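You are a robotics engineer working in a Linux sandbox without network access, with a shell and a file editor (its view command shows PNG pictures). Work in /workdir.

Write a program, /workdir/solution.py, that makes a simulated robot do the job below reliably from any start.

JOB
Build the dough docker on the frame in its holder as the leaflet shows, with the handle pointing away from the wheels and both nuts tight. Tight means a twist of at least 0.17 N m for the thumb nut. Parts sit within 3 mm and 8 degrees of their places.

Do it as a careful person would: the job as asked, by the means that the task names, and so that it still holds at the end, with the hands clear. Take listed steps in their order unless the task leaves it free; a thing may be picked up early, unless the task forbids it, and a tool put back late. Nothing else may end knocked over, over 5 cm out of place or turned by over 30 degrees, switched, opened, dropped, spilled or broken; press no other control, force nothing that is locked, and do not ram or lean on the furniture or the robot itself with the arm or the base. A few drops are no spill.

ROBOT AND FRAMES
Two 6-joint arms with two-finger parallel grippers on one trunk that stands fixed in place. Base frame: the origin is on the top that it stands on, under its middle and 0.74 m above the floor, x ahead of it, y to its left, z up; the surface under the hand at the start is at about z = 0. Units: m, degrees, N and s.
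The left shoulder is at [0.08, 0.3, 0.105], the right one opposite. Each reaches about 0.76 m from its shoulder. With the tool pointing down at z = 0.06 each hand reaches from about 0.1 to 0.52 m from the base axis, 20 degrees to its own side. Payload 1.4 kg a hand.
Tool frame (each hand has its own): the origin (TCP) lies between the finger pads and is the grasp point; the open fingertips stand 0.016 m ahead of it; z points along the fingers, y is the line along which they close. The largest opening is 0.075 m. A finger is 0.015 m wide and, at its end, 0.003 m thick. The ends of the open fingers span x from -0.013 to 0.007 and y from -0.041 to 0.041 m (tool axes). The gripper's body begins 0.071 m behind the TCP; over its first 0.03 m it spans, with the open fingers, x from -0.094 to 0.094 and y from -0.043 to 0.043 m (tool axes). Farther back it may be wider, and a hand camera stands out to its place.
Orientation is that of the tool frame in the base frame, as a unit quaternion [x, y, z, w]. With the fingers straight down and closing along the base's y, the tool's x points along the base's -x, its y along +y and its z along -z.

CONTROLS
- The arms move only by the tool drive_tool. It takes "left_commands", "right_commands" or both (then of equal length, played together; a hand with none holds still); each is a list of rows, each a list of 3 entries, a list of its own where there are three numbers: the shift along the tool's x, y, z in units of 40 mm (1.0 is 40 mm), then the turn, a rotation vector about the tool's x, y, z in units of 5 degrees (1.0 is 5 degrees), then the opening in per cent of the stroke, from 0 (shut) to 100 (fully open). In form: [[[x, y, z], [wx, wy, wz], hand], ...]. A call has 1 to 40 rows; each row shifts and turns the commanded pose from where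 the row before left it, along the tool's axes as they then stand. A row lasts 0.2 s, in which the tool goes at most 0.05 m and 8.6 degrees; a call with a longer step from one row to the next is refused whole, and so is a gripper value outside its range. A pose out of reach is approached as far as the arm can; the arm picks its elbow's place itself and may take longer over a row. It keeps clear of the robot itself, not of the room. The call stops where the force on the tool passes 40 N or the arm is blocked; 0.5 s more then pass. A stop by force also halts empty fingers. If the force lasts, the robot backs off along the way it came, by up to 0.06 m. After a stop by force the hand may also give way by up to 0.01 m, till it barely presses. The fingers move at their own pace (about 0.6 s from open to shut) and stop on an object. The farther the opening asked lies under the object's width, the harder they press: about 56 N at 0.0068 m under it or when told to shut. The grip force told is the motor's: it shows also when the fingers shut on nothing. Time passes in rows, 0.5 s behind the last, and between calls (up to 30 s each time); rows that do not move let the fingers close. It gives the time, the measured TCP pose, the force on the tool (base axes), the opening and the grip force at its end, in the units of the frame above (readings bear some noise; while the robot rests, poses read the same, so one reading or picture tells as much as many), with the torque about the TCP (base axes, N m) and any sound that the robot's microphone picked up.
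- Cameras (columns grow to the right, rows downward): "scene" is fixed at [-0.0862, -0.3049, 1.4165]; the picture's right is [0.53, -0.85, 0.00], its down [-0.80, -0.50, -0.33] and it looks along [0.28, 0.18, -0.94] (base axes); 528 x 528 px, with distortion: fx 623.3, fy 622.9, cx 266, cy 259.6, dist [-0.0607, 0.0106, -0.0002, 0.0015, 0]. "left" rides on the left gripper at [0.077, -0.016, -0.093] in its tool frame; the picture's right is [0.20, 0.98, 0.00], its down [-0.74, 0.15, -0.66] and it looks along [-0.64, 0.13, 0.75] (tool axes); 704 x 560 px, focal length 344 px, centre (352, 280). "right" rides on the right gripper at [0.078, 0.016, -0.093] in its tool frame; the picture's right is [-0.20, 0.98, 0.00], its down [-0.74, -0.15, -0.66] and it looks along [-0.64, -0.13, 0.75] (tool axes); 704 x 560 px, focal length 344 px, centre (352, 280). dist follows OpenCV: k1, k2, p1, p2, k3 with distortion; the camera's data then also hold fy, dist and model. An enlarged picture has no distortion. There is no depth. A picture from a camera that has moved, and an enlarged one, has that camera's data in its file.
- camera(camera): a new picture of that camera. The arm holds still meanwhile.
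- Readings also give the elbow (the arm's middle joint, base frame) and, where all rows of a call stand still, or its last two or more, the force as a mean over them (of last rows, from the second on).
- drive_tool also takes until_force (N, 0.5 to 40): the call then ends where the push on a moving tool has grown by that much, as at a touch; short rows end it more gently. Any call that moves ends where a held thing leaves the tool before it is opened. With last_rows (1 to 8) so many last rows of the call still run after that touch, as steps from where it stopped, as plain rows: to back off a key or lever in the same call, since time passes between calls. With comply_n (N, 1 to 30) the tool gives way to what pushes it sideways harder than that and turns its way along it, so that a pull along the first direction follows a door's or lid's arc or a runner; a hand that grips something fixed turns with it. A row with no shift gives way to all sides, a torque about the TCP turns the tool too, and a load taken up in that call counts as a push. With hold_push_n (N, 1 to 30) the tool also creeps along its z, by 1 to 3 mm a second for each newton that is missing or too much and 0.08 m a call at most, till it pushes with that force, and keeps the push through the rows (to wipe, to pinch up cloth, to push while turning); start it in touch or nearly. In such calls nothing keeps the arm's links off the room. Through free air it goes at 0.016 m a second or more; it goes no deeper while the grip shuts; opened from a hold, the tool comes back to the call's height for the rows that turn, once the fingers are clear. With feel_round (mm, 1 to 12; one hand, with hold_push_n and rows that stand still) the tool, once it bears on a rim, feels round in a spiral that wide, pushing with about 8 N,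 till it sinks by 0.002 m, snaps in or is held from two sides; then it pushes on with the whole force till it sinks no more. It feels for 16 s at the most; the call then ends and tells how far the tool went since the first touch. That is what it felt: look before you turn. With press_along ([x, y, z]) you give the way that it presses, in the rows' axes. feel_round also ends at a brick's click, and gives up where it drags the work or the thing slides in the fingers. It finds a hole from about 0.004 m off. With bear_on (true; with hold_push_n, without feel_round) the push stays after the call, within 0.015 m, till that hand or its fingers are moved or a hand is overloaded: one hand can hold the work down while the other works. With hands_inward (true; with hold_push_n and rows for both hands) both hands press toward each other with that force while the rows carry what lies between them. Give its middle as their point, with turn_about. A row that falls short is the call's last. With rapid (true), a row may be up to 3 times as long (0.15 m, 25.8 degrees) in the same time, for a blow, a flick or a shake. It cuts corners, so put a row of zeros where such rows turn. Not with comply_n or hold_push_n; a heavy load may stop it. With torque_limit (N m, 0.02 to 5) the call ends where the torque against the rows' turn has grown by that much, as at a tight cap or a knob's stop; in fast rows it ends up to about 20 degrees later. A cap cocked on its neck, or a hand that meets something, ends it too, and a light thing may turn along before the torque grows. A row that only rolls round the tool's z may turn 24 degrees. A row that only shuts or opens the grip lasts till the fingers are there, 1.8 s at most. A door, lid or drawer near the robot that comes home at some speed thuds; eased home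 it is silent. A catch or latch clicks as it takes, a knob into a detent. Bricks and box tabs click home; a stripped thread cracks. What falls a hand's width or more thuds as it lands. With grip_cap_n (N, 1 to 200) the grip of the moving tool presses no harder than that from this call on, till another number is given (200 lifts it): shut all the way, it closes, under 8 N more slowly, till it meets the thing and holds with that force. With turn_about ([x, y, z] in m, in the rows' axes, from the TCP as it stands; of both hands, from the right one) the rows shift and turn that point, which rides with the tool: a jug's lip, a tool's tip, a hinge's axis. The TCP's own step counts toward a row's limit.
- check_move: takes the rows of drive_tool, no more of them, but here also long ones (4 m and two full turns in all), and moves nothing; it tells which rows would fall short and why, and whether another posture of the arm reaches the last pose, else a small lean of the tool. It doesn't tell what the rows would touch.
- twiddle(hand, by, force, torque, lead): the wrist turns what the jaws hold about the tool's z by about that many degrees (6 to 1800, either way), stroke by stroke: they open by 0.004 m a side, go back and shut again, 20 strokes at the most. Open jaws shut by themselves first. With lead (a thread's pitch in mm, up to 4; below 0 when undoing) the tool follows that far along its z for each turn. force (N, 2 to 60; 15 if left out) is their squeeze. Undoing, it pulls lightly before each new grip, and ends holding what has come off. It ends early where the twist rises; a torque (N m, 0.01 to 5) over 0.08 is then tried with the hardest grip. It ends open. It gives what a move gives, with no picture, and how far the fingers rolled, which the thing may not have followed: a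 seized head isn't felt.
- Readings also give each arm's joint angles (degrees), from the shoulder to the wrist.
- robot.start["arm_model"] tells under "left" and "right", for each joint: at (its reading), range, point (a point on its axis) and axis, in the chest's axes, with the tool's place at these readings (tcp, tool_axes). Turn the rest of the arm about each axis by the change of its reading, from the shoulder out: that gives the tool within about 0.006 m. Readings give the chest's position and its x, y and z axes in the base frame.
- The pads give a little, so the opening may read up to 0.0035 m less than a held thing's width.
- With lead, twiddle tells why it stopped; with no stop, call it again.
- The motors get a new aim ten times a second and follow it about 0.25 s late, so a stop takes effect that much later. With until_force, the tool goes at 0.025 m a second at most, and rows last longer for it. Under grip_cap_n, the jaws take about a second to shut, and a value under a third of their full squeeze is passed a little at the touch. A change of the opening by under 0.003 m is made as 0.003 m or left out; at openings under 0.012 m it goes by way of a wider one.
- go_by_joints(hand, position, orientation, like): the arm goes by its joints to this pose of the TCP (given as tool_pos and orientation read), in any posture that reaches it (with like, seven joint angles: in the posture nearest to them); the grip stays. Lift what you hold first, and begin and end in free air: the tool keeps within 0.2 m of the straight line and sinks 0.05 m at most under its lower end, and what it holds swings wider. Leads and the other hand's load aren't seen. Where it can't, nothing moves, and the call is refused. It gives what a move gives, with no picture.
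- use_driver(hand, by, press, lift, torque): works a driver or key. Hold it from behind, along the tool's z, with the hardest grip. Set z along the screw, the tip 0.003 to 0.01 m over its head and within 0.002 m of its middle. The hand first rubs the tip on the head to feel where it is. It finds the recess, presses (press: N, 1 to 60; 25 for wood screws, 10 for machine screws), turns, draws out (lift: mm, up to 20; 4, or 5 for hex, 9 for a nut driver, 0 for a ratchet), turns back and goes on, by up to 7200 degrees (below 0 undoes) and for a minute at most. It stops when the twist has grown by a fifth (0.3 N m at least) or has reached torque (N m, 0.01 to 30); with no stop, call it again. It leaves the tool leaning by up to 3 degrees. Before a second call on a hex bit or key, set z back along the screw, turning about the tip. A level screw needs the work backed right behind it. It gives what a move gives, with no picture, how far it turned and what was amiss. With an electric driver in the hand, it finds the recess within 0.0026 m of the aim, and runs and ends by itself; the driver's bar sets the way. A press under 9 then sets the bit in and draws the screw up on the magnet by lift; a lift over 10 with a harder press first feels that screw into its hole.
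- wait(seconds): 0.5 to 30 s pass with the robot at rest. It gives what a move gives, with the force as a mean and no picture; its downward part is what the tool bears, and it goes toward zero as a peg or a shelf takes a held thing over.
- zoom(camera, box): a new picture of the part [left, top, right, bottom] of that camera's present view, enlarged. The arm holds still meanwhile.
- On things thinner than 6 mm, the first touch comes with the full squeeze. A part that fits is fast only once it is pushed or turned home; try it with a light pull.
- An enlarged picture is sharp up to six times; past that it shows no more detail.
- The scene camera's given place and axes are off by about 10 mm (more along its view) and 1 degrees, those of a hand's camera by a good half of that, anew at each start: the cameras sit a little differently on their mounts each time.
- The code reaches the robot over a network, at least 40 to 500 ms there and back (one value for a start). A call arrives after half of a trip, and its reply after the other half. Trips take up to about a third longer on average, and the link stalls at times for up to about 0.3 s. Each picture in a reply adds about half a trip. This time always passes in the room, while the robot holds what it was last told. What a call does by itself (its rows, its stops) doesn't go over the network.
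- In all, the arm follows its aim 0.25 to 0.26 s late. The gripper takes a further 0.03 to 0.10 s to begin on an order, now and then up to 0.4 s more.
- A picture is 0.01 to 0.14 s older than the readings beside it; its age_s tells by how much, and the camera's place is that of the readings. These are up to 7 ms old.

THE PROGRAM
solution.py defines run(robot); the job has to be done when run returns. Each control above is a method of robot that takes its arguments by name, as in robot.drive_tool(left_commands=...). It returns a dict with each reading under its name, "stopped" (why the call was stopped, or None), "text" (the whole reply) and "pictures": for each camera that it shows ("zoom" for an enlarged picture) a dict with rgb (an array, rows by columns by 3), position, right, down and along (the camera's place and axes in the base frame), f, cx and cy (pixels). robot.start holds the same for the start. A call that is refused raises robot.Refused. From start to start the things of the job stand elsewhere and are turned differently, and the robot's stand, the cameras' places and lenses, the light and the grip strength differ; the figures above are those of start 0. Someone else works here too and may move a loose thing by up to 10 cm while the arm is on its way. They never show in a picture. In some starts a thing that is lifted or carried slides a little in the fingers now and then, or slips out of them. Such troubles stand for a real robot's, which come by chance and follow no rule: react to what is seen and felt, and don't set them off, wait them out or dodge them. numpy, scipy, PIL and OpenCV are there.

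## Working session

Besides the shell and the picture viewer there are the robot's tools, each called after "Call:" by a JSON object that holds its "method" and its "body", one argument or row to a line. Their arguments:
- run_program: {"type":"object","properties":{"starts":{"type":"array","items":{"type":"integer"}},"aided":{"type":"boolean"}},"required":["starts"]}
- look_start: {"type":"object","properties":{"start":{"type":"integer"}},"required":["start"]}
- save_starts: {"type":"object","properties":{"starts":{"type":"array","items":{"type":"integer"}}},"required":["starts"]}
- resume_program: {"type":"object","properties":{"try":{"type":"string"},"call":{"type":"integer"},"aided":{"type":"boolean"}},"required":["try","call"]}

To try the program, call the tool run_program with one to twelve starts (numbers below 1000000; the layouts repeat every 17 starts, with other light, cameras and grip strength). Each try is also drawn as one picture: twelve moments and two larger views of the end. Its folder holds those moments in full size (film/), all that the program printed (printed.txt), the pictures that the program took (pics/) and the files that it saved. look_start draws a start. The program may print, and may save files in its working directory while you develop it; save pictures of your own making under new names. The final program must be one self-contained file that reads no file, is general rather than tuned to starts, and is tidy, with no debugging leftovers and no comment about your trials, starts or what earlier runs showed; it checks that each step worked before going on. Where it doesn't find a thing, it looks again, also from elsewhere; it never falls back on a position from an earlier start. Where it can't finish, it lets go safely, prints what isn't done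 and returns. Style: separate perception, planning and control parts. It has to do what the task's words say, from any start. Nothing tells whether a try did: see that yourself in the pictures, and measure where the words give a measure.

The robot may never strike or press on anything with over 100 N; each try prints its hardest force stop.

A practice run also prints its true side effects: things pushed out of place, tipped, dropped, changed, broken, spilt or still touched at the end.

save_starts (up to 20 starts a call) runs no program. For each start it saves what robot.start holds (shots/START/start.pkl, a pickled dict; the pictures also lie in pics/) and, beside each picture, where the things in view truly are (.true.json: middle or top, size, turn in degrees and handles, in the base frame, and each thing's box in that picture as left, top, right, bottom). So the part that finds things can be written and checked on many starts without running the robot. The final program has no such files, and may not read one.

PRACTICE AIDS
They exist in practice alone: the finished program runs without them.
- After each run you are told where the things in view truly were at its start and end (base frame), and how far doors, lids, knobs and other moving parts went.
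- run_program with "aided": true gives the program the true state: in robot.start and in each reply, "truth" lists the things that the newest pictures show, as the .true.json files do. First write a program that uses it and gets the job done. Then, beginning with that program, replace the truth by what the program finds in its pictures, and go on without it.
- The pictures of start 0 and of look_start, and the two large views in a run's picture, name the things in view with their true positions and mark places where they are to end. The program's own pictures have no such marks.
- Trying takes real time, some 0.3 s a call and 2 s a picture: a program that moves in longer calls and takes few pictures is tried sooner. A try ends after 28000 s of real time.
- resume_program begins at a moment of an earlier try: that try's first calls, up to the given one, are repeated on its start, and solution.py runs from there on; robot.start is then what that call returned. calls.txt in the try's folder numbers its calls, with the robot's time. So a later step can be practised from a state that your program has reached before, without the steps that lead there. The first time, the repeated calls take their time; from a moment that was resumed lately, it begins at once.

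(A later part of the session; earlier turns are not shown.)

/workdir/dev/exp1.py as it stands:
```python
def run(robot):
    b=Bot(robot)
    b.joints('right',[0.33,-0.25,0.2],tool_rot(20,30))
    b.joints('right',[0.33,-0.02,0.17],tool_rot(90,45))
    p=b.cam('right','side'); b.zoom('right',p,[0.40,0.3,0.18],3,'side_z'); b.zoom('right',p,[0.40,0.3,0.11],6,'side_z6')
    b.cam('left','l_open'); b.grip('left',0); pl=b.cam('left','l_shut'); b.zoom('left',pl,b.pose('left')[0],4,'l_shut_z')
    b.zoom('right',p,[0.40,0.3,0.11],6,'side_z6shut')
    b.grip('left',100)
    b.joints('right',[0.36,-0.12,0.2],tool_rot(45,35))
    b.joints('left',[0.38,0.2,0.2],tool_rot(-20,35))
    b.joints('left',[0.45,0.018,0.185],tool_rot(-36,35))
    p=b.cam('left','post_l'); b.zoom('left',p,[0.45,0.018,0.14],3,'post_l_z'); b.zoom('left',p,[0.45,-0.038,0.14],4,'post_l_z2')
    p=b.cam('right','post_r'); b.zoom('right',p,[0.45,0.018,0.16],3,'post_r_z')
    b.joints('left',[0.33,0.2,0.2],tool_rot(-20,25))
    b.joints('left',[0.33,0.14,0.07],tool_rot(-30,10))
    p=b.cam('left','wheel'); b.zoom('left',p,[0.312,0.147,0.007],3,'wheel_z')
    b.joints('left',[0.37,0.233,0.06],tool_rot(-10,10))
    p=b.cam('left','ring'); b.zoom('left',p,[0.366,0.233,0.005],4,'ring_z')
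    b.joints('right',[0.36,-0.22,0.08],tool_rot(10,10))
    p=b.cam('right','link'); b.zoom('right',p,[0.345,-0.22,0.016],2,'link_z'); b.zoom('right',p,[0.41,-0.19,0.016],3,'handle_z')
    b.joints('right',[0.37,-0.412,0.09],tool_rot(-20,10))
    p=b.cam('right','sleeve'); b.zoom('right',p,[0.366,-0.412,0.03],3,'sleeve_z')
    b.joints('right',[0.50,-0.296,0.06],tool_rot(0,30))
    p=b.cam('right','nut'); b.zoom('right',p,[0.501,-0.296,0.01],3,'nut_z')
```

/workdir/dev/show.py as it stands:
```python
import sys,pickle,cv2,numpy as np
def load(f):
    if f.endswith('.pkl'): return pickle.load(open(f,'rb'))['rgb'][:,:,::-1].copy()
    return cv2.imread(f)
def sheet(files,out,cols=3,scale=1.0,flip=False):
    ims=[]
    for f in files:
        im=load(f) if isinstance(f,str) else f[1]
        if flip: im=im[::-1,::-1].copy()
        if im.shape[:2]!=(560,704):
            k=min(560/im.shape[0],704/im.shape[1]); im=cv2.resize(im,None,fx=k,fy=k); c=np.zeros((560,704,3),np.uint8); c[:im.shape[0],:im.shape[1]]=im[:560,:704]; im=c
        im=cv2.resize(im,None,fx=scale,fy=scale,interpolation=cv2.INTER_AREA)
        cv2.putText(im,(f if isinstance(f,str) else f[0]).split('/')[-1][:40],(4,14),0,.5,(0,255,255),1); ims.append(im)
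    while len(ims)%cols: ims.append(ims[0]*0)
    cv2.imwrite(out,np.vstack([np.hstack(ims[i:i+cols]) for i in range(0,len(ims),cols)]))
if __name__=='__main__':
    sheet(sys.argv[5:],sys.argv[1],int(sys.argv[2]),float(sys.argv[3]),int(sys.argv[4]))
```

View /tmp/a.png

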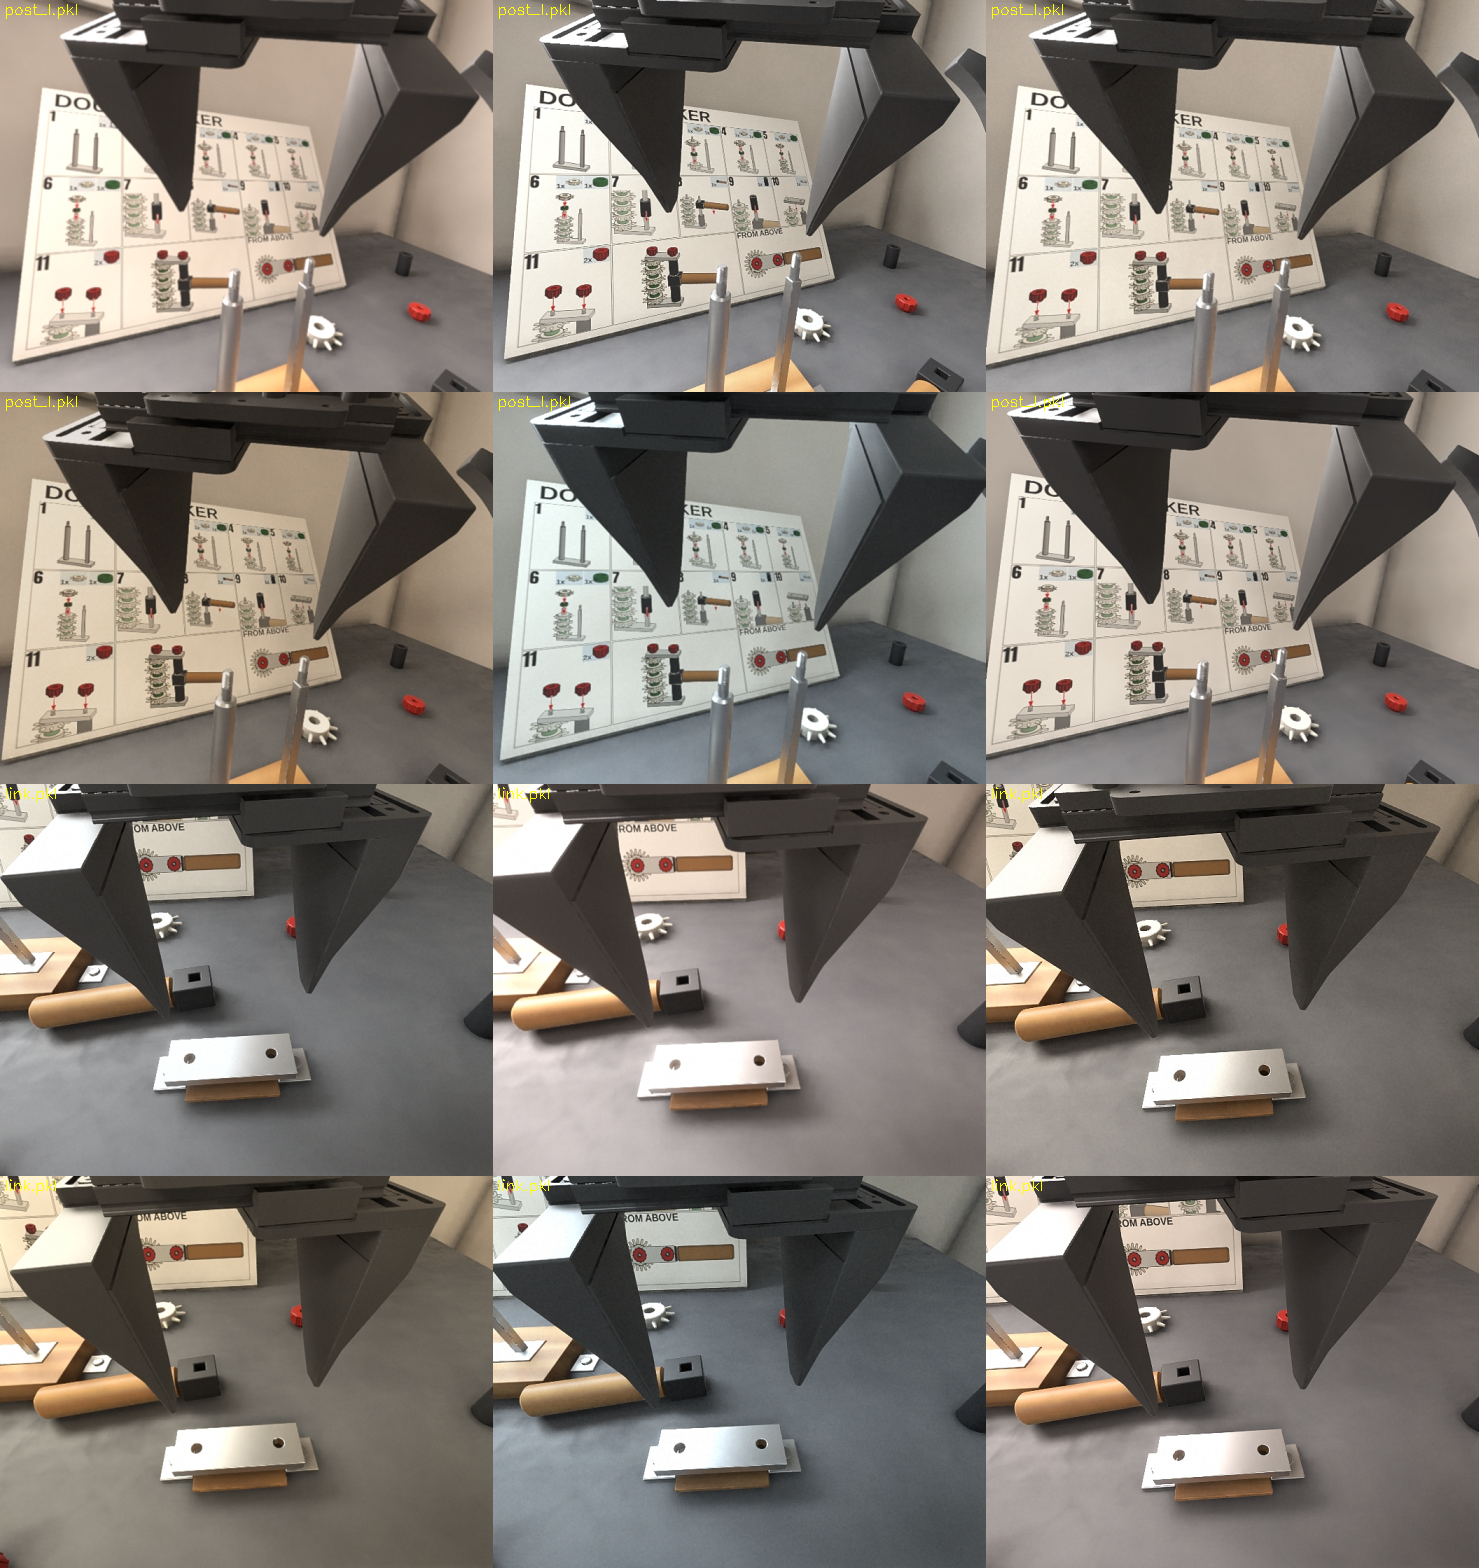

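```bash
mkdir -p /workdir/dev/src && cd /workdir/dev
cat > src/a_geometry.py <<'EOF'
import itertools
from dataclasses import dataclass, field

import cv2
import numpy as np
from scipy.spatial import ConvexHull
from scipy.spatial.transform import Rotation

cv2.setNumThreads(1)

# =============================================================================
# Geometry: poses are 4 x 4 matrices in metres, angles are in degrees
# =============================================================================
MM = 1e-3
UP = np.array([0.0, 0.0, 1.0])


def unit(v):
    return v / np.maximum(np.linalg.norm(v, axis=-1, keepdims=True), 1e-12)


def wrap(angle, period=360.0):
    return (angle + period / 2) % period - period / 2


def direction(angle):
    """Level unit vector with that heading."""
    a = np.radians(angle)
    return np.stack([np.cos(a), np.sin(a), np.zeros_like(a)], axis=-1)


def heading_of(v):
    return np.degrees(np.arctan2(v[..., 1], v[..., 0]))


def angle_between(a, b):
    return np.degrees(np.arccos(np.clip(np.sum(unit(a) * unit(b), axis=-1), -1, 1)))


def pose(position=(0, 0, 0), rotation=np.eye(3)):
    T = np.eye(4)
    T[:3, :3], T[:3, 3] = rotation, position
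    return T


def turn(rotation_vector):
    return Rotation.from_rotvec(np.radians(rotation_vector)).as_matrix()


def turn_vector(rotation):
    return np.degrees(Rotation.from_matrix(rotation).as_rotvec())


def upright(position, yaw=0.0):
    return pose(position, turn(UP * yaw))


def inverse(T):
    return pose(-T[:3, :3].T @ T[:3, 3], T[:3, :3].T)


def carried(T, points):
    return np.asarray(points) @ T[:3, :3].T + T[:3, 3]


def shifted(T, shift):
    return pose(T[:3, 3] + shift, T[:3, :3])


def raised(T, height):
    return shifted(T, UP * height)


def turned_about(T, point, rotation):
    return pose(point + rotation @ (T[:3, 3] - point), rotation @ T[:3, :3])


def shortest_turn(a, b):
    """The least rotation that takes direction a to direction b."""
    return turn(unit(np.cross(a, b)) * angle_between(a, b))


def blend(A, B, share):
    rotation = A[:3, :3] @ turn(share * turn_vector(A[:3, :3].T @ B[:3, :3]))
    return pose(A[:3, 3] + share * (B[:3, 3] - A[:3, 3]), rotation)


def distance(A, B):
    return float(np.linalg.norm(A[:3, 3] - B[:3, 3]))


def turn_between(A, B):
    return float(np.linalg.norm(turn_vector(A[:3, :3].T @ B[:3, :3])))


def yaw_of(T):
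    return float(heading_of(T[:3, 0]))


def lean_of(T):
    return float(angle_between(T[:3, 2], UP))


def box_corners(low, high):
    return np.array(list(itertools.product(*zip(low, high))), float)

EOF
cat > src/b_shape.py <<'EOF'

# =============================================================================
# Perception: edge models of the things
# =============================================================================
class Shape:
    """The edges of a rigid thing, and the convex solids that can hide edges.

    It is built in millimetres and kept in metres.
    """

    def __init__(self):
        self.creases = np.zeros((0, 4, 3))   # point, tangent, normals of both faces
        self.rods = np.zeros((0, 8))         # point on the axis, axis, radius, taper
        self.solids = []                     # rows of outward normal and offset

    def crease(self, points, tangents, face_a, face_b):
        rows = np.stack(np.broadcast_arrays(points * MM, tangents, face_a, face_b), axis=1)
        self.creases = np.concatenate([self.creases, rows])

    def line(self, a, b, face_a, face_b, step=1.5):
        a, b = np.array(a, float), np.array(b, float)
        count = max(2, round(np.linalg.norm(b - a) / step))
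        shares = (np.arange(count)[:, None] + 0.5) / count
        self.crease(a + shares * (b - a), unit(b - a), np.array(face_a, float), np.array(face_b, float))

    def rod(self, a, b, radius_a, radius_b, step=1.5):
        """A cylinder or cone, whose outline depends on where it is seen from."""
        a, b = np.array(a, float), np.array(b, float)
        length = np.linalg.norm(b - a)
        count = max(2, round(length / step))
        shares = (np.arange(count)[:, None] + 0.5) / count
        rows = np.hstack([(a + shares * (b - a)) * MM, np.tile(unit(b - a), (count, 1)),
                          (radius_a + shares * (radius_b - radius_a)) * MM,
                          np.full((count, 1), (radius_b - radius_a) / length)])
        self.rods = np.concatenate([self.rods, rows])

    def solid(self, corners):
        planes = ConvexHull(np.asarray(corners) * MM).equations
        self.solids.append(np.unique(planes.round(7), axis=0))

    def drum(self, radius, bottom, top, centre=(0, 0, 0)):
        rim = centre + radius * direction(np.arange(0, 360, 22.5))
        self.solid(np.vstack([rim + UP * bottom, rim + UP * top]))

    def lathe(self, profile, step=1.5):
        """A turned surface about z; its (radius, height) corners run up the outside and in over the top."""
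        profile = np.array(profile, float)
        runs = unit(np.diff(profile, axis=0))
        for corner, before, after in zip(profile[1:-1], runs[:-1], runs[1:]):
            out = direction(np.linspace(0, 360, max(16, round(6.3 * corner[0] / step)), endpoint=False))
            self.crease(corner[0] * out + UP * corner[1], np.cross(UP, out),
                        before[1] * out - before[0] * UP, after[1] * out - after[0] * UP)
        for low, high in zip(profile[:-1], profile[1:]):
            if high[1] - low[1] > 2:
                self.rod(UP * low[1], UP * high[1], low[0], high[0], step)

    def block(self, low, high, step=1.5, rounding=0.0):
        """A box; its rounded edges lie a little inside the sharp ones."""
        for along in range(3):
            i, j = (along + 1) % 3, (along + 2) % 3
            for si, sj in itertools.product((-1, 1), repeat=2):
                a, b = np.array(low, float), np.array(high, float)
                a[i] = b[i] = (high if si > 0 else low)[i] - 0.3 * si * rounding
                a[j] = b[j] = (high if sj > 0 else low)[j] - 0.3 * sj * rounding
                self.line(a, b, si * np.eye(3)[i], sj * np.eye(3)[j], step)
        self.solid(box_corners(np.add(low, 0.3 * rounding), np.subtract(high, 0.3 * rounding)))

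    def add(self, other, T=np.eye(4), edges=True):
        """Takes in another shape at pose T; without its edges it only hides things."""
        R, p = T[:3, :3], T[:3, 3]
        if edges:
            creases = other.creases @ R.T
            creases[:, 0] += p
            rods = np.hstack([carried(T, other.rods[:, :3]), other.rods[:, 3:6] @ R.T, other.rods[:, 6:]])
            self.creases = np.concatenate([self.creases, creases])
            self.rods = np.concatenate([self.rods, rods])
        for planes in other.solids:
            normals = planes[:, :3] @ R.T
            self.solids.append(np.column_stack([normals, planes[:, 3] - normals @ p]))
        return self

    def edges(self, eye):
        """Points and tangents of all edges for that eye, and which of them face it."""
        points, tangents, face_a, face_b = self.creases.transpose(1, 0, 2)
        sight = unit(eye - points)
        facing = np.maximum(np.sum(face_a * sight, 1), np.sum(face_b * sight, 1)) > 0.02
        centre, axis, radius, taper = np.split(self.rods, [3, 6, 7], axis=1)
        along = np.sum((eye - centre) * axis, 1, keepdims=True)
        across = eye - centre - along * axis
        cosine = (radius + taper * along) / np.linalg.norm(across, axis=1, keepdims=True)
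        across, sine = unit(across), np.sqrt(np.clip(1 - cosine ** 2, 0, 1))
        points, tangents, facing = [points], [tangents], [facing]
        for side in (-1, 1):
            out = cosine * across + side * sine * np.cross(axis, across)
            points.append(centre + radius * out)
            tangents.append(unit(axis + taper * out))
            facing.append(np.abs(cosine[:, 0]) < 0.9)
        return np.concatenate(points), np.concatenate(tangents), np.concatenate(facing)

    def hides(self, points, eye):
        """Which of the points lie behind one of the solids."""
        hidden = np.zeros(len(points), bool)
        for planes in self.solids:
            start = points @ planes[:, :3].T + planes[:, 3] + 0.25 * MM
            rate = (eye - points) @ planes[:, :3].T
            crossing = -start / np.where(np.abs(rate) < 1e-12, 1e-12, rate)
            enter = np.where(rate < 0, crossing, 0.0).max(1)
            leave = np.where(rate >= 0, crossing, 1.0).min(1)
            hidden |= np.maximum(enter, 0) < np.minimum(leave, 1)
        return hidden

    def outline(self, eye):
        """Points and tangents of the edges that the eye sees."""
        points, tangents, facing = self.edges(eye)
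        points, tangents = points[facing], tangents[facing]
        seen = ~self.hides(points, eye)
        return points[seen], tangents[seen]

EOF
cat > src/d_fit.py <<'EOF'

# =============================================================================
# Perception: fitting edge models to pictures
# =============================================================================
class Picture:
    """One picture with its camera's lens; points are given in the camera's axes."""

    def __init__(self, rgb, focal, centre):
        self.rgb, self.focal, self.centre = rgb, focal, np.array(centre, float)
        self.size = np.array(rgb.shape[1::-1])
        self._slopes = None

    @classmethod
    def of(cls, data):
        return cls(np.asarray(data["rgb"]), data["f"], (data["cx"] - 0.5, data["cy"] - 0.5))

    def reduced(self, factor):
        """The same view with about that many times fewer pixels across."""
        if factor < 1.2:
            return self
        rgb = cv2.resize(self.rgb, None, fx=1 / factor, fy=1 / factor, interpolation=cv2.INTER_AREA)
        return Picture(rgb, self.focal / factor, (self.centre + 0.5) / factor - 0.5)

    def project(self, points):
        return self.centre + self.focal * points[..., :2] / np.maximum(points[..., 2:], 1e-3)

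    def rays(self, pixels):
        flat = (np.asarray(pixels, float) - self.centre) / self.focal
        return np.concatenate([flat, np.ones_like(flat[..., :1])], axis=-1)

    def contains(self, pixels, margin=3):
        return np.all((pixels > margin) & (pixels < self.size - 1 - margin), axis=-1)

    def normals(self, points, tangents):
        run = unit(tangents[:, :2] - points[:, :2] * tangents[:, 2:] / points[:, 2:])
        return np.column_stack([-run[:, 1], run[:, 0]])

    def slopes(self):
        """Structure tensor of the log colours, in units of the picture's own grain."""
        if self._slopes is None:
            image = cv2.GaussianBlur(np.log(self.rgb.astype(np.float32) + 40), (0, 0), 0.9)
            gx = cv2.Scharr(image, cv2.CV_32F, 1, 0, scale=1 / 32)
            gy = cv2.Scharr(image, cv2.CV_32F, 0, 1, scale=1 / 32)
            tensor = np.dstack([np.sum(gx * gx, 2), np.sum(gx * gy, 2), np.sum(gy * gy, 2)])
            grain = np.percentile(tensor[::4, ::4, 0] + tensor[::4, ::4, 2], 35)
            self._slopes = tensor / np.float32(8 * grain + 0.012 ** 2)
        return self._slopes

    def contrast(self, pixels, normals):
        """How strong an edge with each row's normal is at that row's pixels."""
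        tensor = cv2.remap(self.slopes(), pixels.astype(np.float32), None, cv2.INTER_LINEAR)
        nx, ny = normals[:, :1].astype(np.float32), normals[:, 1:].astype(np.float32)
        across = nx * nx * tensor[..., 0] + 2 * nx * ny * tensor[..., 1] + ny * ny * tensor[..., 2]
        along = tensor[..., 0] + tensor[..., 2] - across
        return np.sqrt(np.maximum(across - 4 * along, 0))

    def crossings(self, pixels, normals, reach):
        """Edges met along each normal: their distances in pixels and how sure each is."""
        steps = np.arange(-reach - 1, reach + 2)
        profile = self.contrast(pixels[:, None] + steps[None, :, None] * normals[:, None], normals)
        before, here, after = profile[:, :-2], profile[:, 1:-1], profile[:, 2:]
        peak = (here > before) & (here >= after)
        offsets = steps[1:-1] + 0.5 * (after - before) / np.maximum(2 * here - before - after, 1e-6) * peak
        return offsets, peak * here ** 2 / (1 + here ** 2)


@dataclass
class Fit:
    pose: np.ndarray        # of the shape in the camera's axes
    support: float          # the share of its visible edges that the pictures show
    count: int              # how many edge points were in view


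def visible_edges(shape, pictures, T):
    """The shape's edges in camera axes, each given to the sharpest picture that holds it."""
    points, tangents = shape.outline(inverse(T)[:3, 3])
    points, tangents = carried(T, points), tangents @ T[:3, :3].T
    free = points[:, 2] > 0.02
    for picture in sorted(pictures, key=lambda p: -p.focal):
        mine = free & picture.contains(picture.project(points))
        free &= ~mine
        if mine.any():
            yield picture, points[mine], picture.normals(points[mine], tangents[mine])


def support_of(shape, pictures, T, slack=1.0):
    """How well the pictures show the shape's edges at pose T."""
    found = [np.zeros(0)]
    for picture, points, normals in visible_edges(shape, pictures, T):
        offsets, sureness = picture.crossings(picture.project(points), normals, int(2 * slack + 1))
        found.append((sureness * np.exp(-0.5 * (offsets / slack) ** 2)).max(1))
    found = np.concatenate(found)
    return Fit(T, float(found.sum() / (len(found) + 10)), len(found))


def trust(shift, tilt, spin):
    """Weights for a pose believed to within that shift (m), tilt of its z axis and spin about it."""
    spread = np.concatenate([np.broadcast_to(shift, 3), np.radians([*np.broadcast_to(tilt, 2), spin])])
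    return np.diag(spread ** -2.0)


def refine(shape, pictures, start, belief, weights, blurs=(3, 2, 1.4, 1, 0.8)):
    """Slides the shape onto the nearest edges, held loosely to the believed pose.

    The blurs (pixels) tell how far an edge may lie from the shape in each round.
    """
    T = start
    for blur in blurs:
        rows, offsets, sureness = [], [], []
        for picture, points, normals in visible_edges(shape, pictures, T):
            found = picture.crossings(picture.project(points), normals, int(2.5 * blur + 1))
            depth = points[:, 2:]
            pull = picture.focal / depth * np.column_stack([normals, -np.sum(normals * points[:, :2] / depth, 1)])
            rows.append(np.hstack([pull, np.cross(points - T[:3, 3], pull)]).reshape(-1, 3) @ T[:3, :3])
            offsets.append(found[0])
            sureness.append(found[1])
        if not rows:
            break
        rows, offsets, sureness = np.vstack(rows).reshape(-1, 6), np.vstack(offsets), np.vstack(sureness)
        drift = np.concatenate([(T[:3, 3] - belief[:3, 3]) @ T[:3, :3],
                                np.radians(turn_vector(belief[:3, :3].T @ T[:3, :3]))])
        step = np.zeros(6)
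        for _ in range(4):
            match = sureness * np.exp(-0.5 * ((offsets - (rows @ step)[:, None]) / blur) ** 2)
            match /= (match.sum(1, keepdims=True) + 0.25) * blur ** 2 * max(1.0, len(rows) / 100)
            step = np.linalg.solve((rows.T * match.sum(1)) @ rows + weights,
                                   rows.T @ np.sum(match * offsets, 1) - weights @ drift)
        T = T @ pose(step[:3], turn(np.degrees(step[3:])))
    return support_of(shape, pictures, T)


def sweep(shape, picture, guesses, reach, keep=3):
    """Tries each guessed pose at all shifts across the picture, up to reach pixels; the best come first."""
    steps = np.arange(-reach, reach + 1.0)
    shifts = np.stack(np.meshgrid(steps, steps), axis=-1).reshape(-1, 2)
    found = []
    for T in guesses:
        for _, points, normals in visible_edges(shape, [picture], T):
            every = max(1, len(points) // 150)
            contrast = picture.contrast(picture.project(points[::every])[:, None] + shifts, normals[::every])
            score = np.sum(contrast / (1.5 + contrast), 0) / (len(contrast) + 10)
            score = score.reshape(len(steps), -1)
            peaks = np.flatnonzero(score >= cv2.dilate(score, np.ones((5, 5), np.uint8)))
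            middle = points.mean(0)
            for index in peaks[np.argsort(-score.flat[peaks])[:keep]]:
                goal = picture.rays(picture.project(middle) + shifts[index]) * middle[2]
                found.append((score.flat[index], shifted(T, goal - middle)))
    return [T for _, T in sorted(found, key=lambda f: -f[0])[:keep]]

EOF
cat > dv.py <<'EOF'
"""dev helpers: load the sources, pictures, overlays"""
import glob,pickle,json,sys,os
import numpy as np, cv2
from show import sheet
np.set_printoptions(precision=2,suppress=True,linewidth=170)
def load_src(g,upto='z'):
    for f in sorted(glob.glob('/workdir/dev/src/*.py')):
        if os.path.basename(f)[0]<=upto: exec(compile(open(f).read(),f,'exec'),g)
def pk(f): return pickle.load(open(f,'rb'))
def campose(d):
    R=np.column_stack([d['right'],d['down'],d['along']]); u,_,v=np.linalg.svd(R); T=np.eye(4); T[:3,:3]=u@v; T[:3,3]=d['position']; return T
def overlay(g,pic,items,scale=1,crop=None):
    im=cv2.resize(pic.rgb[:,:,::-1].copy(),None,fx=scale,fy=scale,interpolation=cv2.INTER_CUBIC)
    allp=[]
    for k,(shape,T) in enumerate(items):
        for _,P,n in g['visible_edges'](shape,[pic],T):
            U=(pic.project(P)+.5)*scale-.5; allp.append(U)
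            for u in U: cv2.circle(im,(int(round(u[0]*16)),int(round(u[1]*16))),12,[(255,0,255),(0,255,255),(255,255,0)][k%3],-1,cv2.LINE_AA,4)
    if crop and allp:
        U=np.vstack(allp); a=np.maximum(U.min(0)-crop,0).astype(int); b=(U.max(0)+crop).astype(int); im=im[a[1]:b[1],a[0]:b[0]]
    return im
EOF
cat > t1.py <<'EOF'
from dv import *
load_src(globals())
def tube(r,h,b,co,ci,step=1.2):
    s=Shape(); s.lathe([(0,0),(r-co,0),(r,co),(r,h-co),(r-co,h),(b+ci,h),(b,h-ci),(b,0)],step); s.drum(r-.4,0,h-co); return s
def wheel(r,h,b,co,ci,tip,r0,r1):
    s=tube(r,h,b,co,ci)
    for a in range(0,360,36):
        d=direction(float(a)); s.rod(d*(r+.5)+UP*h/2,d*(tip-1)+UP*h/2,r0,r1,2)
        s.line(d*(tip-.2)+UP*h/2-np.cross(UP,d)*.6,d*(tip-.2)+UP*h/2+np.cross(UP,d)*.6,UP,d)
    return s
def frame(gap,pr,pc,sq,sh,sr,top,tc,hx,hy,hz,px,py,pz,th,tr):
    s=Shape()
    s.block((-hx,-hy,0),(hx,hy,hz),3,1); s.block((-px,-py,hz),(px,py,pz),2)
    stud=[(sr,sh-1),(sr,th),(tr,th+.01),(tr,top-tc),(tr-tc,top),(0,top)]
    a=Shape(); a.lathe([(pr,pz),(pr,sh-pc),(pr-pc,sh),(sr,sh),(sr,sh+.1)],2); a.drum(pr,pz,sh-pc)
    b=Shape(); b.lathe([(tr,th+.01),(tr,top-tc),(tr-tc,top),(0,top)],.8); b.rod((0,0,sh+.5),(0,0,th),sr,sr,.8); b.drum(sr,sh,top-tc)
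    s.add(a,pose((-gap/2e3,0,0))).add(b,pose((-gap/2e3,0,0))).add(b,pose((gap/2e3,0,0)))
    s.block((gap/2-sq,-sq,pz),(gap/2+sq,sq,sh),2,.8)
    return s
def locate(shape,pics,T0,reach_mm,yaws=(0,),w=None):
    w=trust(.01,3,10) if w is None else w
    z=max(pics,key=lambda p:p.focal); mmpx=z.focal*1e-3/T0[2,3]
    small=z.reduced(mmpx/1.3)
    G=[pose(T0[:3,3]*k,T0[:3,:3]@turn(UP*y)) for y in yaws for k in (.94,1,1.06)]
    best=[]
    for T in sweep(shape,small,G,int(reach_mm*small.focal*1e-3/T0[2,3])):
        T=refine(shape,[small],T,pose(T[:3,3],T[:3,:3]),w,(2,1.5,1,.8)).pose
        best.append(refine(shape,pics,T,pose(T[:3,3],T0[:3,:3]@turn(UP*turn_vector(T0[:3,:3].T@T[:3,:3])[2])),w))
    return max(best,key=lambda f:f.support)
def calib(build,dims,free,obs,iters=(3,2,1.5,1,1,.8,.8)):
    """obs: list of [pictures,T]; joint fit of dims and poses"""
    dims=dict(dims)
    for blur in iters:
        s=build(**dims); P=[]
        for k in free:
            for e in (.004,-.004):
                q=build(**{**dims,k:dims[k]+e})
                if q.creases.shape==s.creases.shape and q.rods.shape==s.rods.shape: break
            P.append((q,e))
        n=len(free); H=np.eye(n+6*len(obs))*1e-3; g=np.zeros(len(H))
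        for i,o in enumerate(obs):
            pics,T=o; eye=inverse(T)[:3,3]; pts,tan,fac=s.edges(eye); fac&=~s.hides(pts,eye)
            D=np.stack([(q.edges(eye)[0]-pts)/e@T[:3,:3].T for q,e in P],1)
            pts,tan=carried(T,pts),tan@T[:3,:3].T
            for pic in sorted(pics,key=lambda p:-p.focal):
                m=fac&pic.contains(pic.project(pts)); fac&=~m
                if not m.any(): continue
                p=pts[m]; nr=pic.normals(p,tan[m]); off,su=pic.crossings(pic.project(p),nr,int(2.5*blur+1))
                pull=pic.focal/p[:,2:]*np.column_stack([nr,-np.sum(nr*p[:,:2]/p[:,2:],1)])
                J=np.zeros((len(p),len(H))); J[:,:n]=np.einsum('ijk,ik->ij',D[m],pull)
                J[:,n+6*i:n+6*i+3]=pull@T[:3,:3]*1e-3; J[:,n+6*i+3:n+6*i+6]=np.cross(p-T[:3,3],pull)@T[:3,:3]*np.radians(1)
                w=su*np.exp(-.5*(off/blur)**2); w/=w.sum(1,keepdims=True)+.25
                H+=(J.T*w.sum(1))@J; g+=J.T@np.sum(w*off,1)
        x=np.linalg.solve(H+np.eye(len(H))*.3,g)
        for k,d in zip(free,x): dims[k]+=d
        for i,o in enumerate(obs): o[1]=o[1]@pose(x[n+6*i:n+6*i+3]*1e-3,turn(x[n+6*i+3:n+6*i+6]))
    return dims
RUNS=['/workdir/runs/005_start0']+sorted(glob.glob('/workdir/runs/006_*'))
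def report(name,build,dims,free,files,W,yaws=(0,),reach=14,iters=(3,2,1.5,1,1,.8,.8)*2):
    obs=[];C=[]
    for r in RUNS:
        D=[pk(f'{r}/{f}.pkl') for f in files]; C.append(campose(D[0])); pics=[Picture.of(d) for d in D]
        obs.append([pics,locate(build(**dims),pics,inverse(C[-1])@W,reach,yaws).pose])
    d=calib(build,dims,free,obs,iters); print(name,{k:round(float(v),2) for k,v in d.items()})
    for (pics,T),c in zip(obs,C):
        E=c@T; print('   sup %.2f'%support_of(build(**d),pics,T).support,'err mm',(E[:3,3]-W[:3,3])*1e3,'tilt',turn_vector(shortest_turn(UP,E[:3,2]))[:2],'yaw %.1f'%wrap(yaw_of(E)-yaw_of(W)))
    return [(name,overlay(globals(),p,[(build(**d),obs[0][1])],2,20)) for p in obs[0][0]]
if __name__=='__main__':
    ims=report('ring',tube,dict(r=11.4,h=10,b=6.4,co=.8,ci=.8),['r','b','co','ci'],['ring_z'],upright((.366,.233,0)))
    ims+=report('sleeve',tube,dict(r=11.4,h=43,b=6.4,co=.8,ci=.8),['r','b','co','ci'],['sleeve_z'],upright((.366,-.412,0)))
    ims+=report('wheel',wheel,dict(r=18,h=14,b=6.4,co=.8,ci=.8,tip=28,r0=2.6,r1=1.5),['r','b','co','ci','tip','r0','r1'],['wheel_z'],upright((.312,.147,0),-101))
    ims+=report('frame',frame,dict(gap=56,pr=6,pc=1.2,sq=4.5,sh=133,sr=3,top=150,tc=1,hx=60,hy=40,hz=20,px=40,py=14,pz=21,th=141,tr=3),['gap','pr','pc','sq','sh','sr','tc','hx','hy','hz','py','pz','tr'],['post_r','post_r_z'],upright((.45,-.01,0),-90),reach=20)
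    sheet(ims,'/tmp/a.png',3,.85,1)
EOF
time python3 t1.py
```

```text
ring {'r': 11.43, 'h': 10.0, 'b': 6.28, 'co': 0.79, 'ci': 0.81}
   sup 0.85 err mm [-4.09  3.22 -6.57] tilt [-1.61  3.61] yaw -0.0
   sup 0.83 err mm [-1.1  -2.62 -0.59] tilt [-1.87  2.85] yaw -0.0
   sup 0.86 err mm [-2.31  0.56 -1.44] tilt [-2.18  2.1 ] yaw -0.0
   sup 0.87 err mm [-2.81  1.36 -0.79] tilt [-1.61  3.19] yaw -0.0
   sup 0.86 err mm [-8.22  1.16 -3.43] tilt [-1.12  3.05] yaw -0.0
   sup 0.85 err mm [-7.84 -3.91  2.67] tilt [-2.61  2.87] yaw -0.1
   sup 0.86 err mm [-6.39  6.29  2.38] tilt [-1.23  3.1 ] yaw -0.0
sleeve {'r': 11.34, 'h': 43.0, 'b': 5.93, 'co': 0.79, 'ci': 0.84}
   sup 0.76 err mm [ 13.14 -14.23   0.74] tilt [-3.92 -5.06] yaw 0.2
   sup 0.78 err mm [ 10.11 -11.68   9.61] tilt [-4.29 -5.73] yaw 0.2
   sup 0.76 err mm [ 4.62 -5.98  9.67] tilt [-3.63 -5.45] yaw 0.2
   sup 0.75 err mm [ 0.61 -9.07  6.9 ] tilt [-4.45 -5.21] yaw 0.2
   sup 0.74 err mm [  5.11 -15.58   9.74] tilt [-4.63 -5.32] yaw 0.2
   sup 0.73 err mm [ 10.94 -12.12   9.23] tilt [-3.97 -5.34] yaw 0.2
   sup 0.76 err mm [  1.75 -10.88  11.53] tilt [-4.2  -4.61] yaw 0.2
wheel {'r': 17.85, 'h': 14.0, 'b': 6.23, 'co': 0.8, 'ci': 0.83, 'tip': 28.26, 'r0': 2.46, 'r1': 1.47}
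   sup 0.69 err mm [-3.99  5.6  -4.99] tilt [-0.83  3.66] yaw -1.4
   sup 0.64 err mm [-3.25  0.17  1.21] tilt [-1.13  3.34] yaw -1.2
   sup 0.62 err mm [-3.45  2.27  0.13] tilt [-1.74  2.44] yaw -0.2
   sup 0.03 err mm [12.22  6.52 -0.06] tilt [ 1.11 -0.27] yaw 9.2
   sup 0.69 err mm [-8.45  6.17 -1.67] tilt [-0.47  3.14] yaw -0.7
   sup 0.70 err mm [-9.76  0.29  4.06] tilt [-1.89  3.54] yaw -0.8
   sup 0.71 err mm [-5.13  9.83  4.15] tilt [-0.46  3.17] yaw -0.5
frame {'gap': 49.59, 'pr': 5.73, 'pc': 0.27, 'sq': 3.89, 'sh': 133.84, 'sr': 3.66, 'top': 150.0, 'tc': 0.59, 'hx': 55.31, 'hy': 39.88, 'hz': 21.74, 'px': 40.0, 'py': 14.51, 'pz': 21.66, 'th': 141.0, 'tr': 3.75}
   sup 0.40 err mm [15.71 19.44 -4.39] tilt [ 1.54 -5.34] yaw 1.3
   sup 0.40 err mm [13.42 16.55  2.36] tilt [ 1.87 -5.92] yaw 1.1
   sup 0.39 err mm [21.99 39.25 11.82] tilt [ 6.7  -9.01] yaw 5.7
   sup 0.33 err mm [15.1  17.24  2.8 ] tilt [ 0.69 -5.18] yaw 3.7
   sup 0.33 err mm [18.12 17.12  8.79] tilt [-0.1  -4.49] yaw 3.8
   sup 0.38 err mm [10.79 16.36  2.54] tilt [ 2.13 -5.38] yaw 0.6
   sup 0.40 err mm [ 5.4   8.44 -1.33] tilt [ 0.77 -5.2 ] yaw 1.2
real	0m4.603s
user	0m5.532s
sys	0m0.200s
```

View /tmp/a.png

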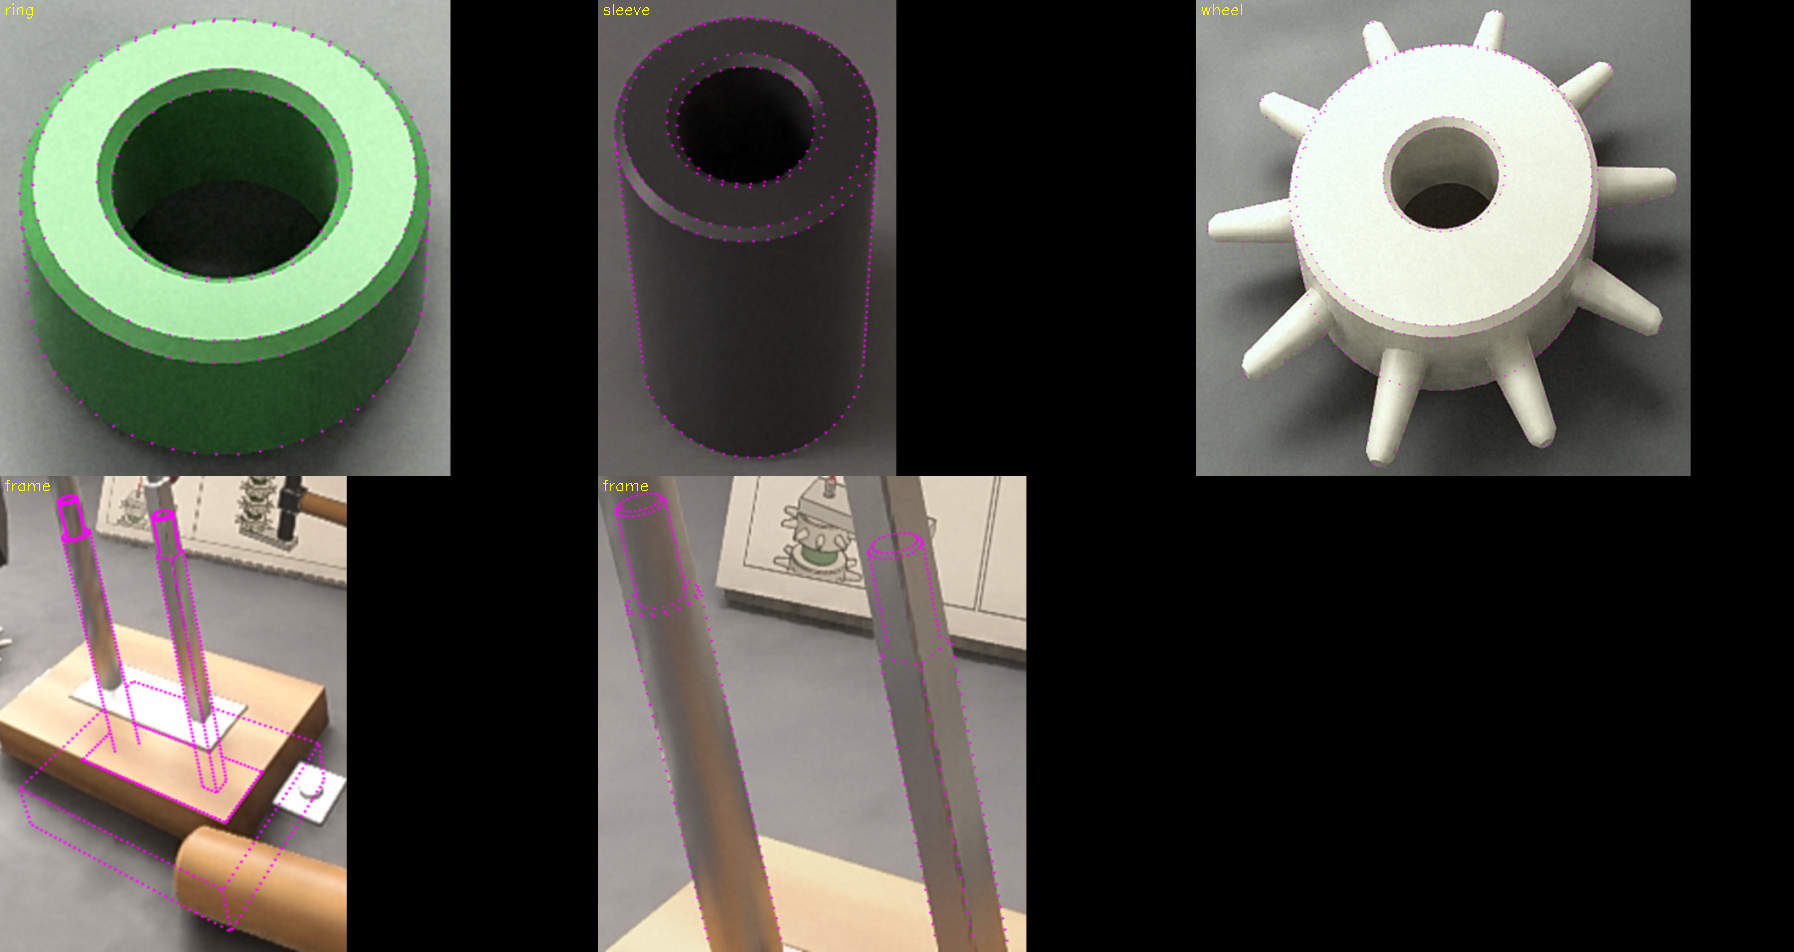

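```bash
cd /workdir/dev && cat > t2.py <<'EOF'
from t1 import *
def locate(shape,pics,T0,reach_mm,yaws=(0,),w=None):
    w=trust(.01,3,10)
    z=min(pics,key=lambda p:p.focal); mmpx=z.focal*1e-3/T0[2,3]
    small=z.reduced(mmpx/.9)
    G=[pose(T0[:3,3]*k,T0[:3,:3]@turn(UP*y)) for y in yaws for k in (.95,1,1.05)]
    best=[]
    for T in sweep(shape,small,G,int(reach_mm*small.focal*1e-3/T0[2,3]),6):
        T=refine(shape,[small],T,T,w,(3,2,1.5,1,.8)).pose
        best.append(refine(shape,pics,T,T,w,(4,3,2,1.5,1,1)))
    return max(best,key=lambda f:f.support)
import t1; t1.locate=locate
def fixrot(W,rv): return pose(W[:3,3],turn(np.array(rv))@W[:3,:3])
def link(gap,hx,hy,h,b,rx,ry,rz):
    s=Shape(); s.block((-hx,-hy,0),(hx,hy,h),1.5,.4)
    a=Shape(); a.lathe([(b+1,h),(b,h),(b,0)],.8)
    for k in (-1,1): s.add(a,pose((k*gap/2e3,0,0)))
    s.block((-rx,-ry,-rz),(rx,ry,0),2,1)
    return s
def handle(x0,x1,hy,h,q,c,wr,end,wc):
    s=Shape(); s.block((-x0,-hy,0),(x1,hy,h),1.2,1)
    for k in range(4):
        o=direction(90.*k); t=np.cross(UP,o)
        s.line(o*(q+c)-t*q+UP*h,o*(q+c)+t*q+UP*h,UP,UP,.8); s.line(o*q-t*q+UP*(h-c),o*q+t*q+UP*(h-c),-o,-o,.8)
    a=Shape(); a.lathe([(wr,x1+1.5),(wr,end-wc),(wr-wc,end),(0,end)],2); a.drum(wr,x1,end-wc)
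    return s.add(a,pose((0,0,h/2e3),turn(np.array([0,90.,0]))))
def nut(r,h,b,ci,co,cr,ch,rib,rw):
    s=Shape(); s.lathe([(0,0),(cr,0),(cr,ch)],1); s.lathe([(r,h-co-1),(r,h-co),(r-co,h),(b+ci,h),(b,h-ci),(b,0)],.8); s.drum(r,ch,h-co)
    s.lathe([(cr,ch),(r,ch),(r,ch+1)],1)
    s.rod((0,0,ch+1),(0,0,h-1.5),rib,rib,.8)
    return s
if __name__=='__main__':
    ims=report('frame',frame,dict(gap=52,pr=6,pc=1.2,sq=4,sh=133,sr=3,top=150,tc=1,hx=65,hy=39,hz=20,px=40,py=14,pz=21,th=141,tr=3),['gap','pr','pc','sq','sh','sr','tc','hx','hy','hz','py','px','tr'],['post_r','post_r_z'],fixrot(upright((.45,-.01,0),-90),(1,-5,0)),reach=30)
    ims+=report('link',link,dict(gap=52,hx=40,hy=14,h=8,b=3.3,rx=28,ry=16,rz=12),['gap','hy','h','b','rx','ry','rz'],['link_z'],fixrot(upright((.345,-.22,.012),-90),(-1.5,-6,0)),reach=20)
    ims+=report('handle',handle,dict(x0=13,x1=15,hy=13,h=26,q=4.3,c=.8,wr=12.5,end=125,wc=2),['x0','x1','hy','q','c','wr','end'],['link','handle_z'],fixrot(upright((.413,-.1915,0),98),(-1.5,-6,0)),reach=20)
    ims+=report('nut',nut,dict(r=11,h=17,b=3,ci=.8,co=.6,cr=7,ch=4,rib=11.8,rw=1),['r','b','ci','co','cr','ch','rib'],['nut_z'],fixrot(upright((.501,-.296,0),165),(-2,-6,0)),reach=20)
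    sheet(ims,'/tmp/a.png',3,.85,1)
EOF
time python3 t2.py
```

```text
frame {'gap': 51.21, 'pr': 5.79, 'pc': 1.14, 'sq': 3.84, 'sh': 132.9, 'sr': 3.04, 'top': 150.0, 'tc': 0.85, 'hx': 64.16, 'hy': 39.55, 'hz': 20.84, 'px': 40.62, 'py': 14.85, 'pz': 21.0, 'th': 141.0, 'tr': 2.69}
   sup 0.38 err mm [4.03 8.15 8.33] tilt [-1.79 -2.18] yaw -2.3
   sup 0.37 err mm [ 2.05  5.38 14.51] tilt [-2.01 -2.34] yaw -2.2
   sup 0.66 err mm [ 4.47 20.66 29.56] tilt [ 2.75 -5.76] yaw 0.8
   sup 0.71 err mm [10.66 14.55 24.64] tilt [ 2.   -6.34] yaw 0.8
   sup 0.32 err mm [17.05 16.73  9.15] tilt [ 0.1  -4.24] yaw 1.3
   sup 0.38 err mm [14.14 19.55 -1.1 ] tilt [ 1.63 -5.05] yaw -0.1
   sup 0.72 err mm [ 8.68 14.8  28.87] tilt [ 1.59 -5.92] yaw 1.1
link {'gap': 52.06, 'hx': 40.0, 'hy': 14.01, 'h': 7.92, 'b': 3.58, 'rx': 29.18, 'ry': 15.23, 'rz': 12.88}
   sup 0.74 err mm [13.86  9.99 -4.05] tilt [ 0.37 -6.04] yaw 1.1
   sup 0.74 err mm [10.36 12.21  4.51] tilt [ 0.37 -6.61] yaw 1.2
   sup 0.71 err mm [ 2.23 14.65  4.87] tilt [ 1.   -6.09] yaw 0.9
   sup 0.72 err mm [0.81 8.7  1.46] tilt [-0.06 -5.92] yaw 1.0
   sup 0.74 err mm [7.03 6.6  4.58] tilt [-0.19 -6.7 ] yaw 1.2
   sup 0.73 err mm [10.48 12.2   4.2 ] tilt [ 0.72 -6.1 ] yaw 0.6
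   sup 0.74 err mm [2.79 8.31 6.66] tilt [ 0.07 -5.5 ] yaw 1.4
handle {'x0': 14.12, 'x1': 15.42, 'hy': 14.67, 'h': 26.0, 'q': 4.65, 'c': 1.15, 'wr': 13.77, 'end': 132.44, 'wc': 2.0}
   sup 0.69 err mm [24.16 13.51 -6.88] tilt [-0.18 -3.34] yaw 1.3
   sup 0.70 err mm [20.44 15.81  3.45] tilt [-0.15 -4.19] yaw 1.4
   sup 0.65 err mm [11.76 17.98  3.41] tilt [ 0.07 -1.59] yaw 1.0
   sup 0.68 err mm [10.74 12.02 -0.89] tilt [-0.47 -3.65] yaw 1.3
   sup 0.68 err mm [16.95 10.01  2.87] tilt [-0.5 -4.1] yaw 1.4
   sup 0.70 err mm [20.85 15.08  2.71] tilt [ 0.08 -3.63] yaw 0.7
   sup 0.70 err mm [12.35 11.83  4.38] tilt [-0.57 -3.47] yaw 1.4
nut {'r': 12.03, 'h': 17.0, 'b': 3.28, 'ci': 0.83, 'co': 0.8, 'cr': 7.61, 'ch': 4.63, 'rib': 12.36, 'rw': 1.0}
   sup 0.70 err mm [13.29  1.85 10.18] tilt [-1.81 -5.91] yaw -0.0
   sup 0.72 err mm [ 6.9   4.24 16.83] tilt [-1.91 -6.72] yaw -0.0
   sup 0.71 err mm [ 0.05  7.62 14.58] tilt [-0.99 -6.14] yaw 0.0
   sup 0.69 err mm [-1.13  3.45 10.36] tilt [-2.23 -6.27] yaw -0.0
   sup 0.69 err mm [ 3.25 -0.08 15.54] tilt [-2.28 -6.36] yaw -0.0
   sup 0.70 err mm [ 7.85  4.75 16.68] tilt [-1.44 -6.21] yaw -0.0
   sup 0.74 err mm [-0.78  2.59 16.36] tilt [-2.29 -5.58] yaw -0.1
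real	0m6.238s
user	0m7.339s
sys	0m0.100s
```

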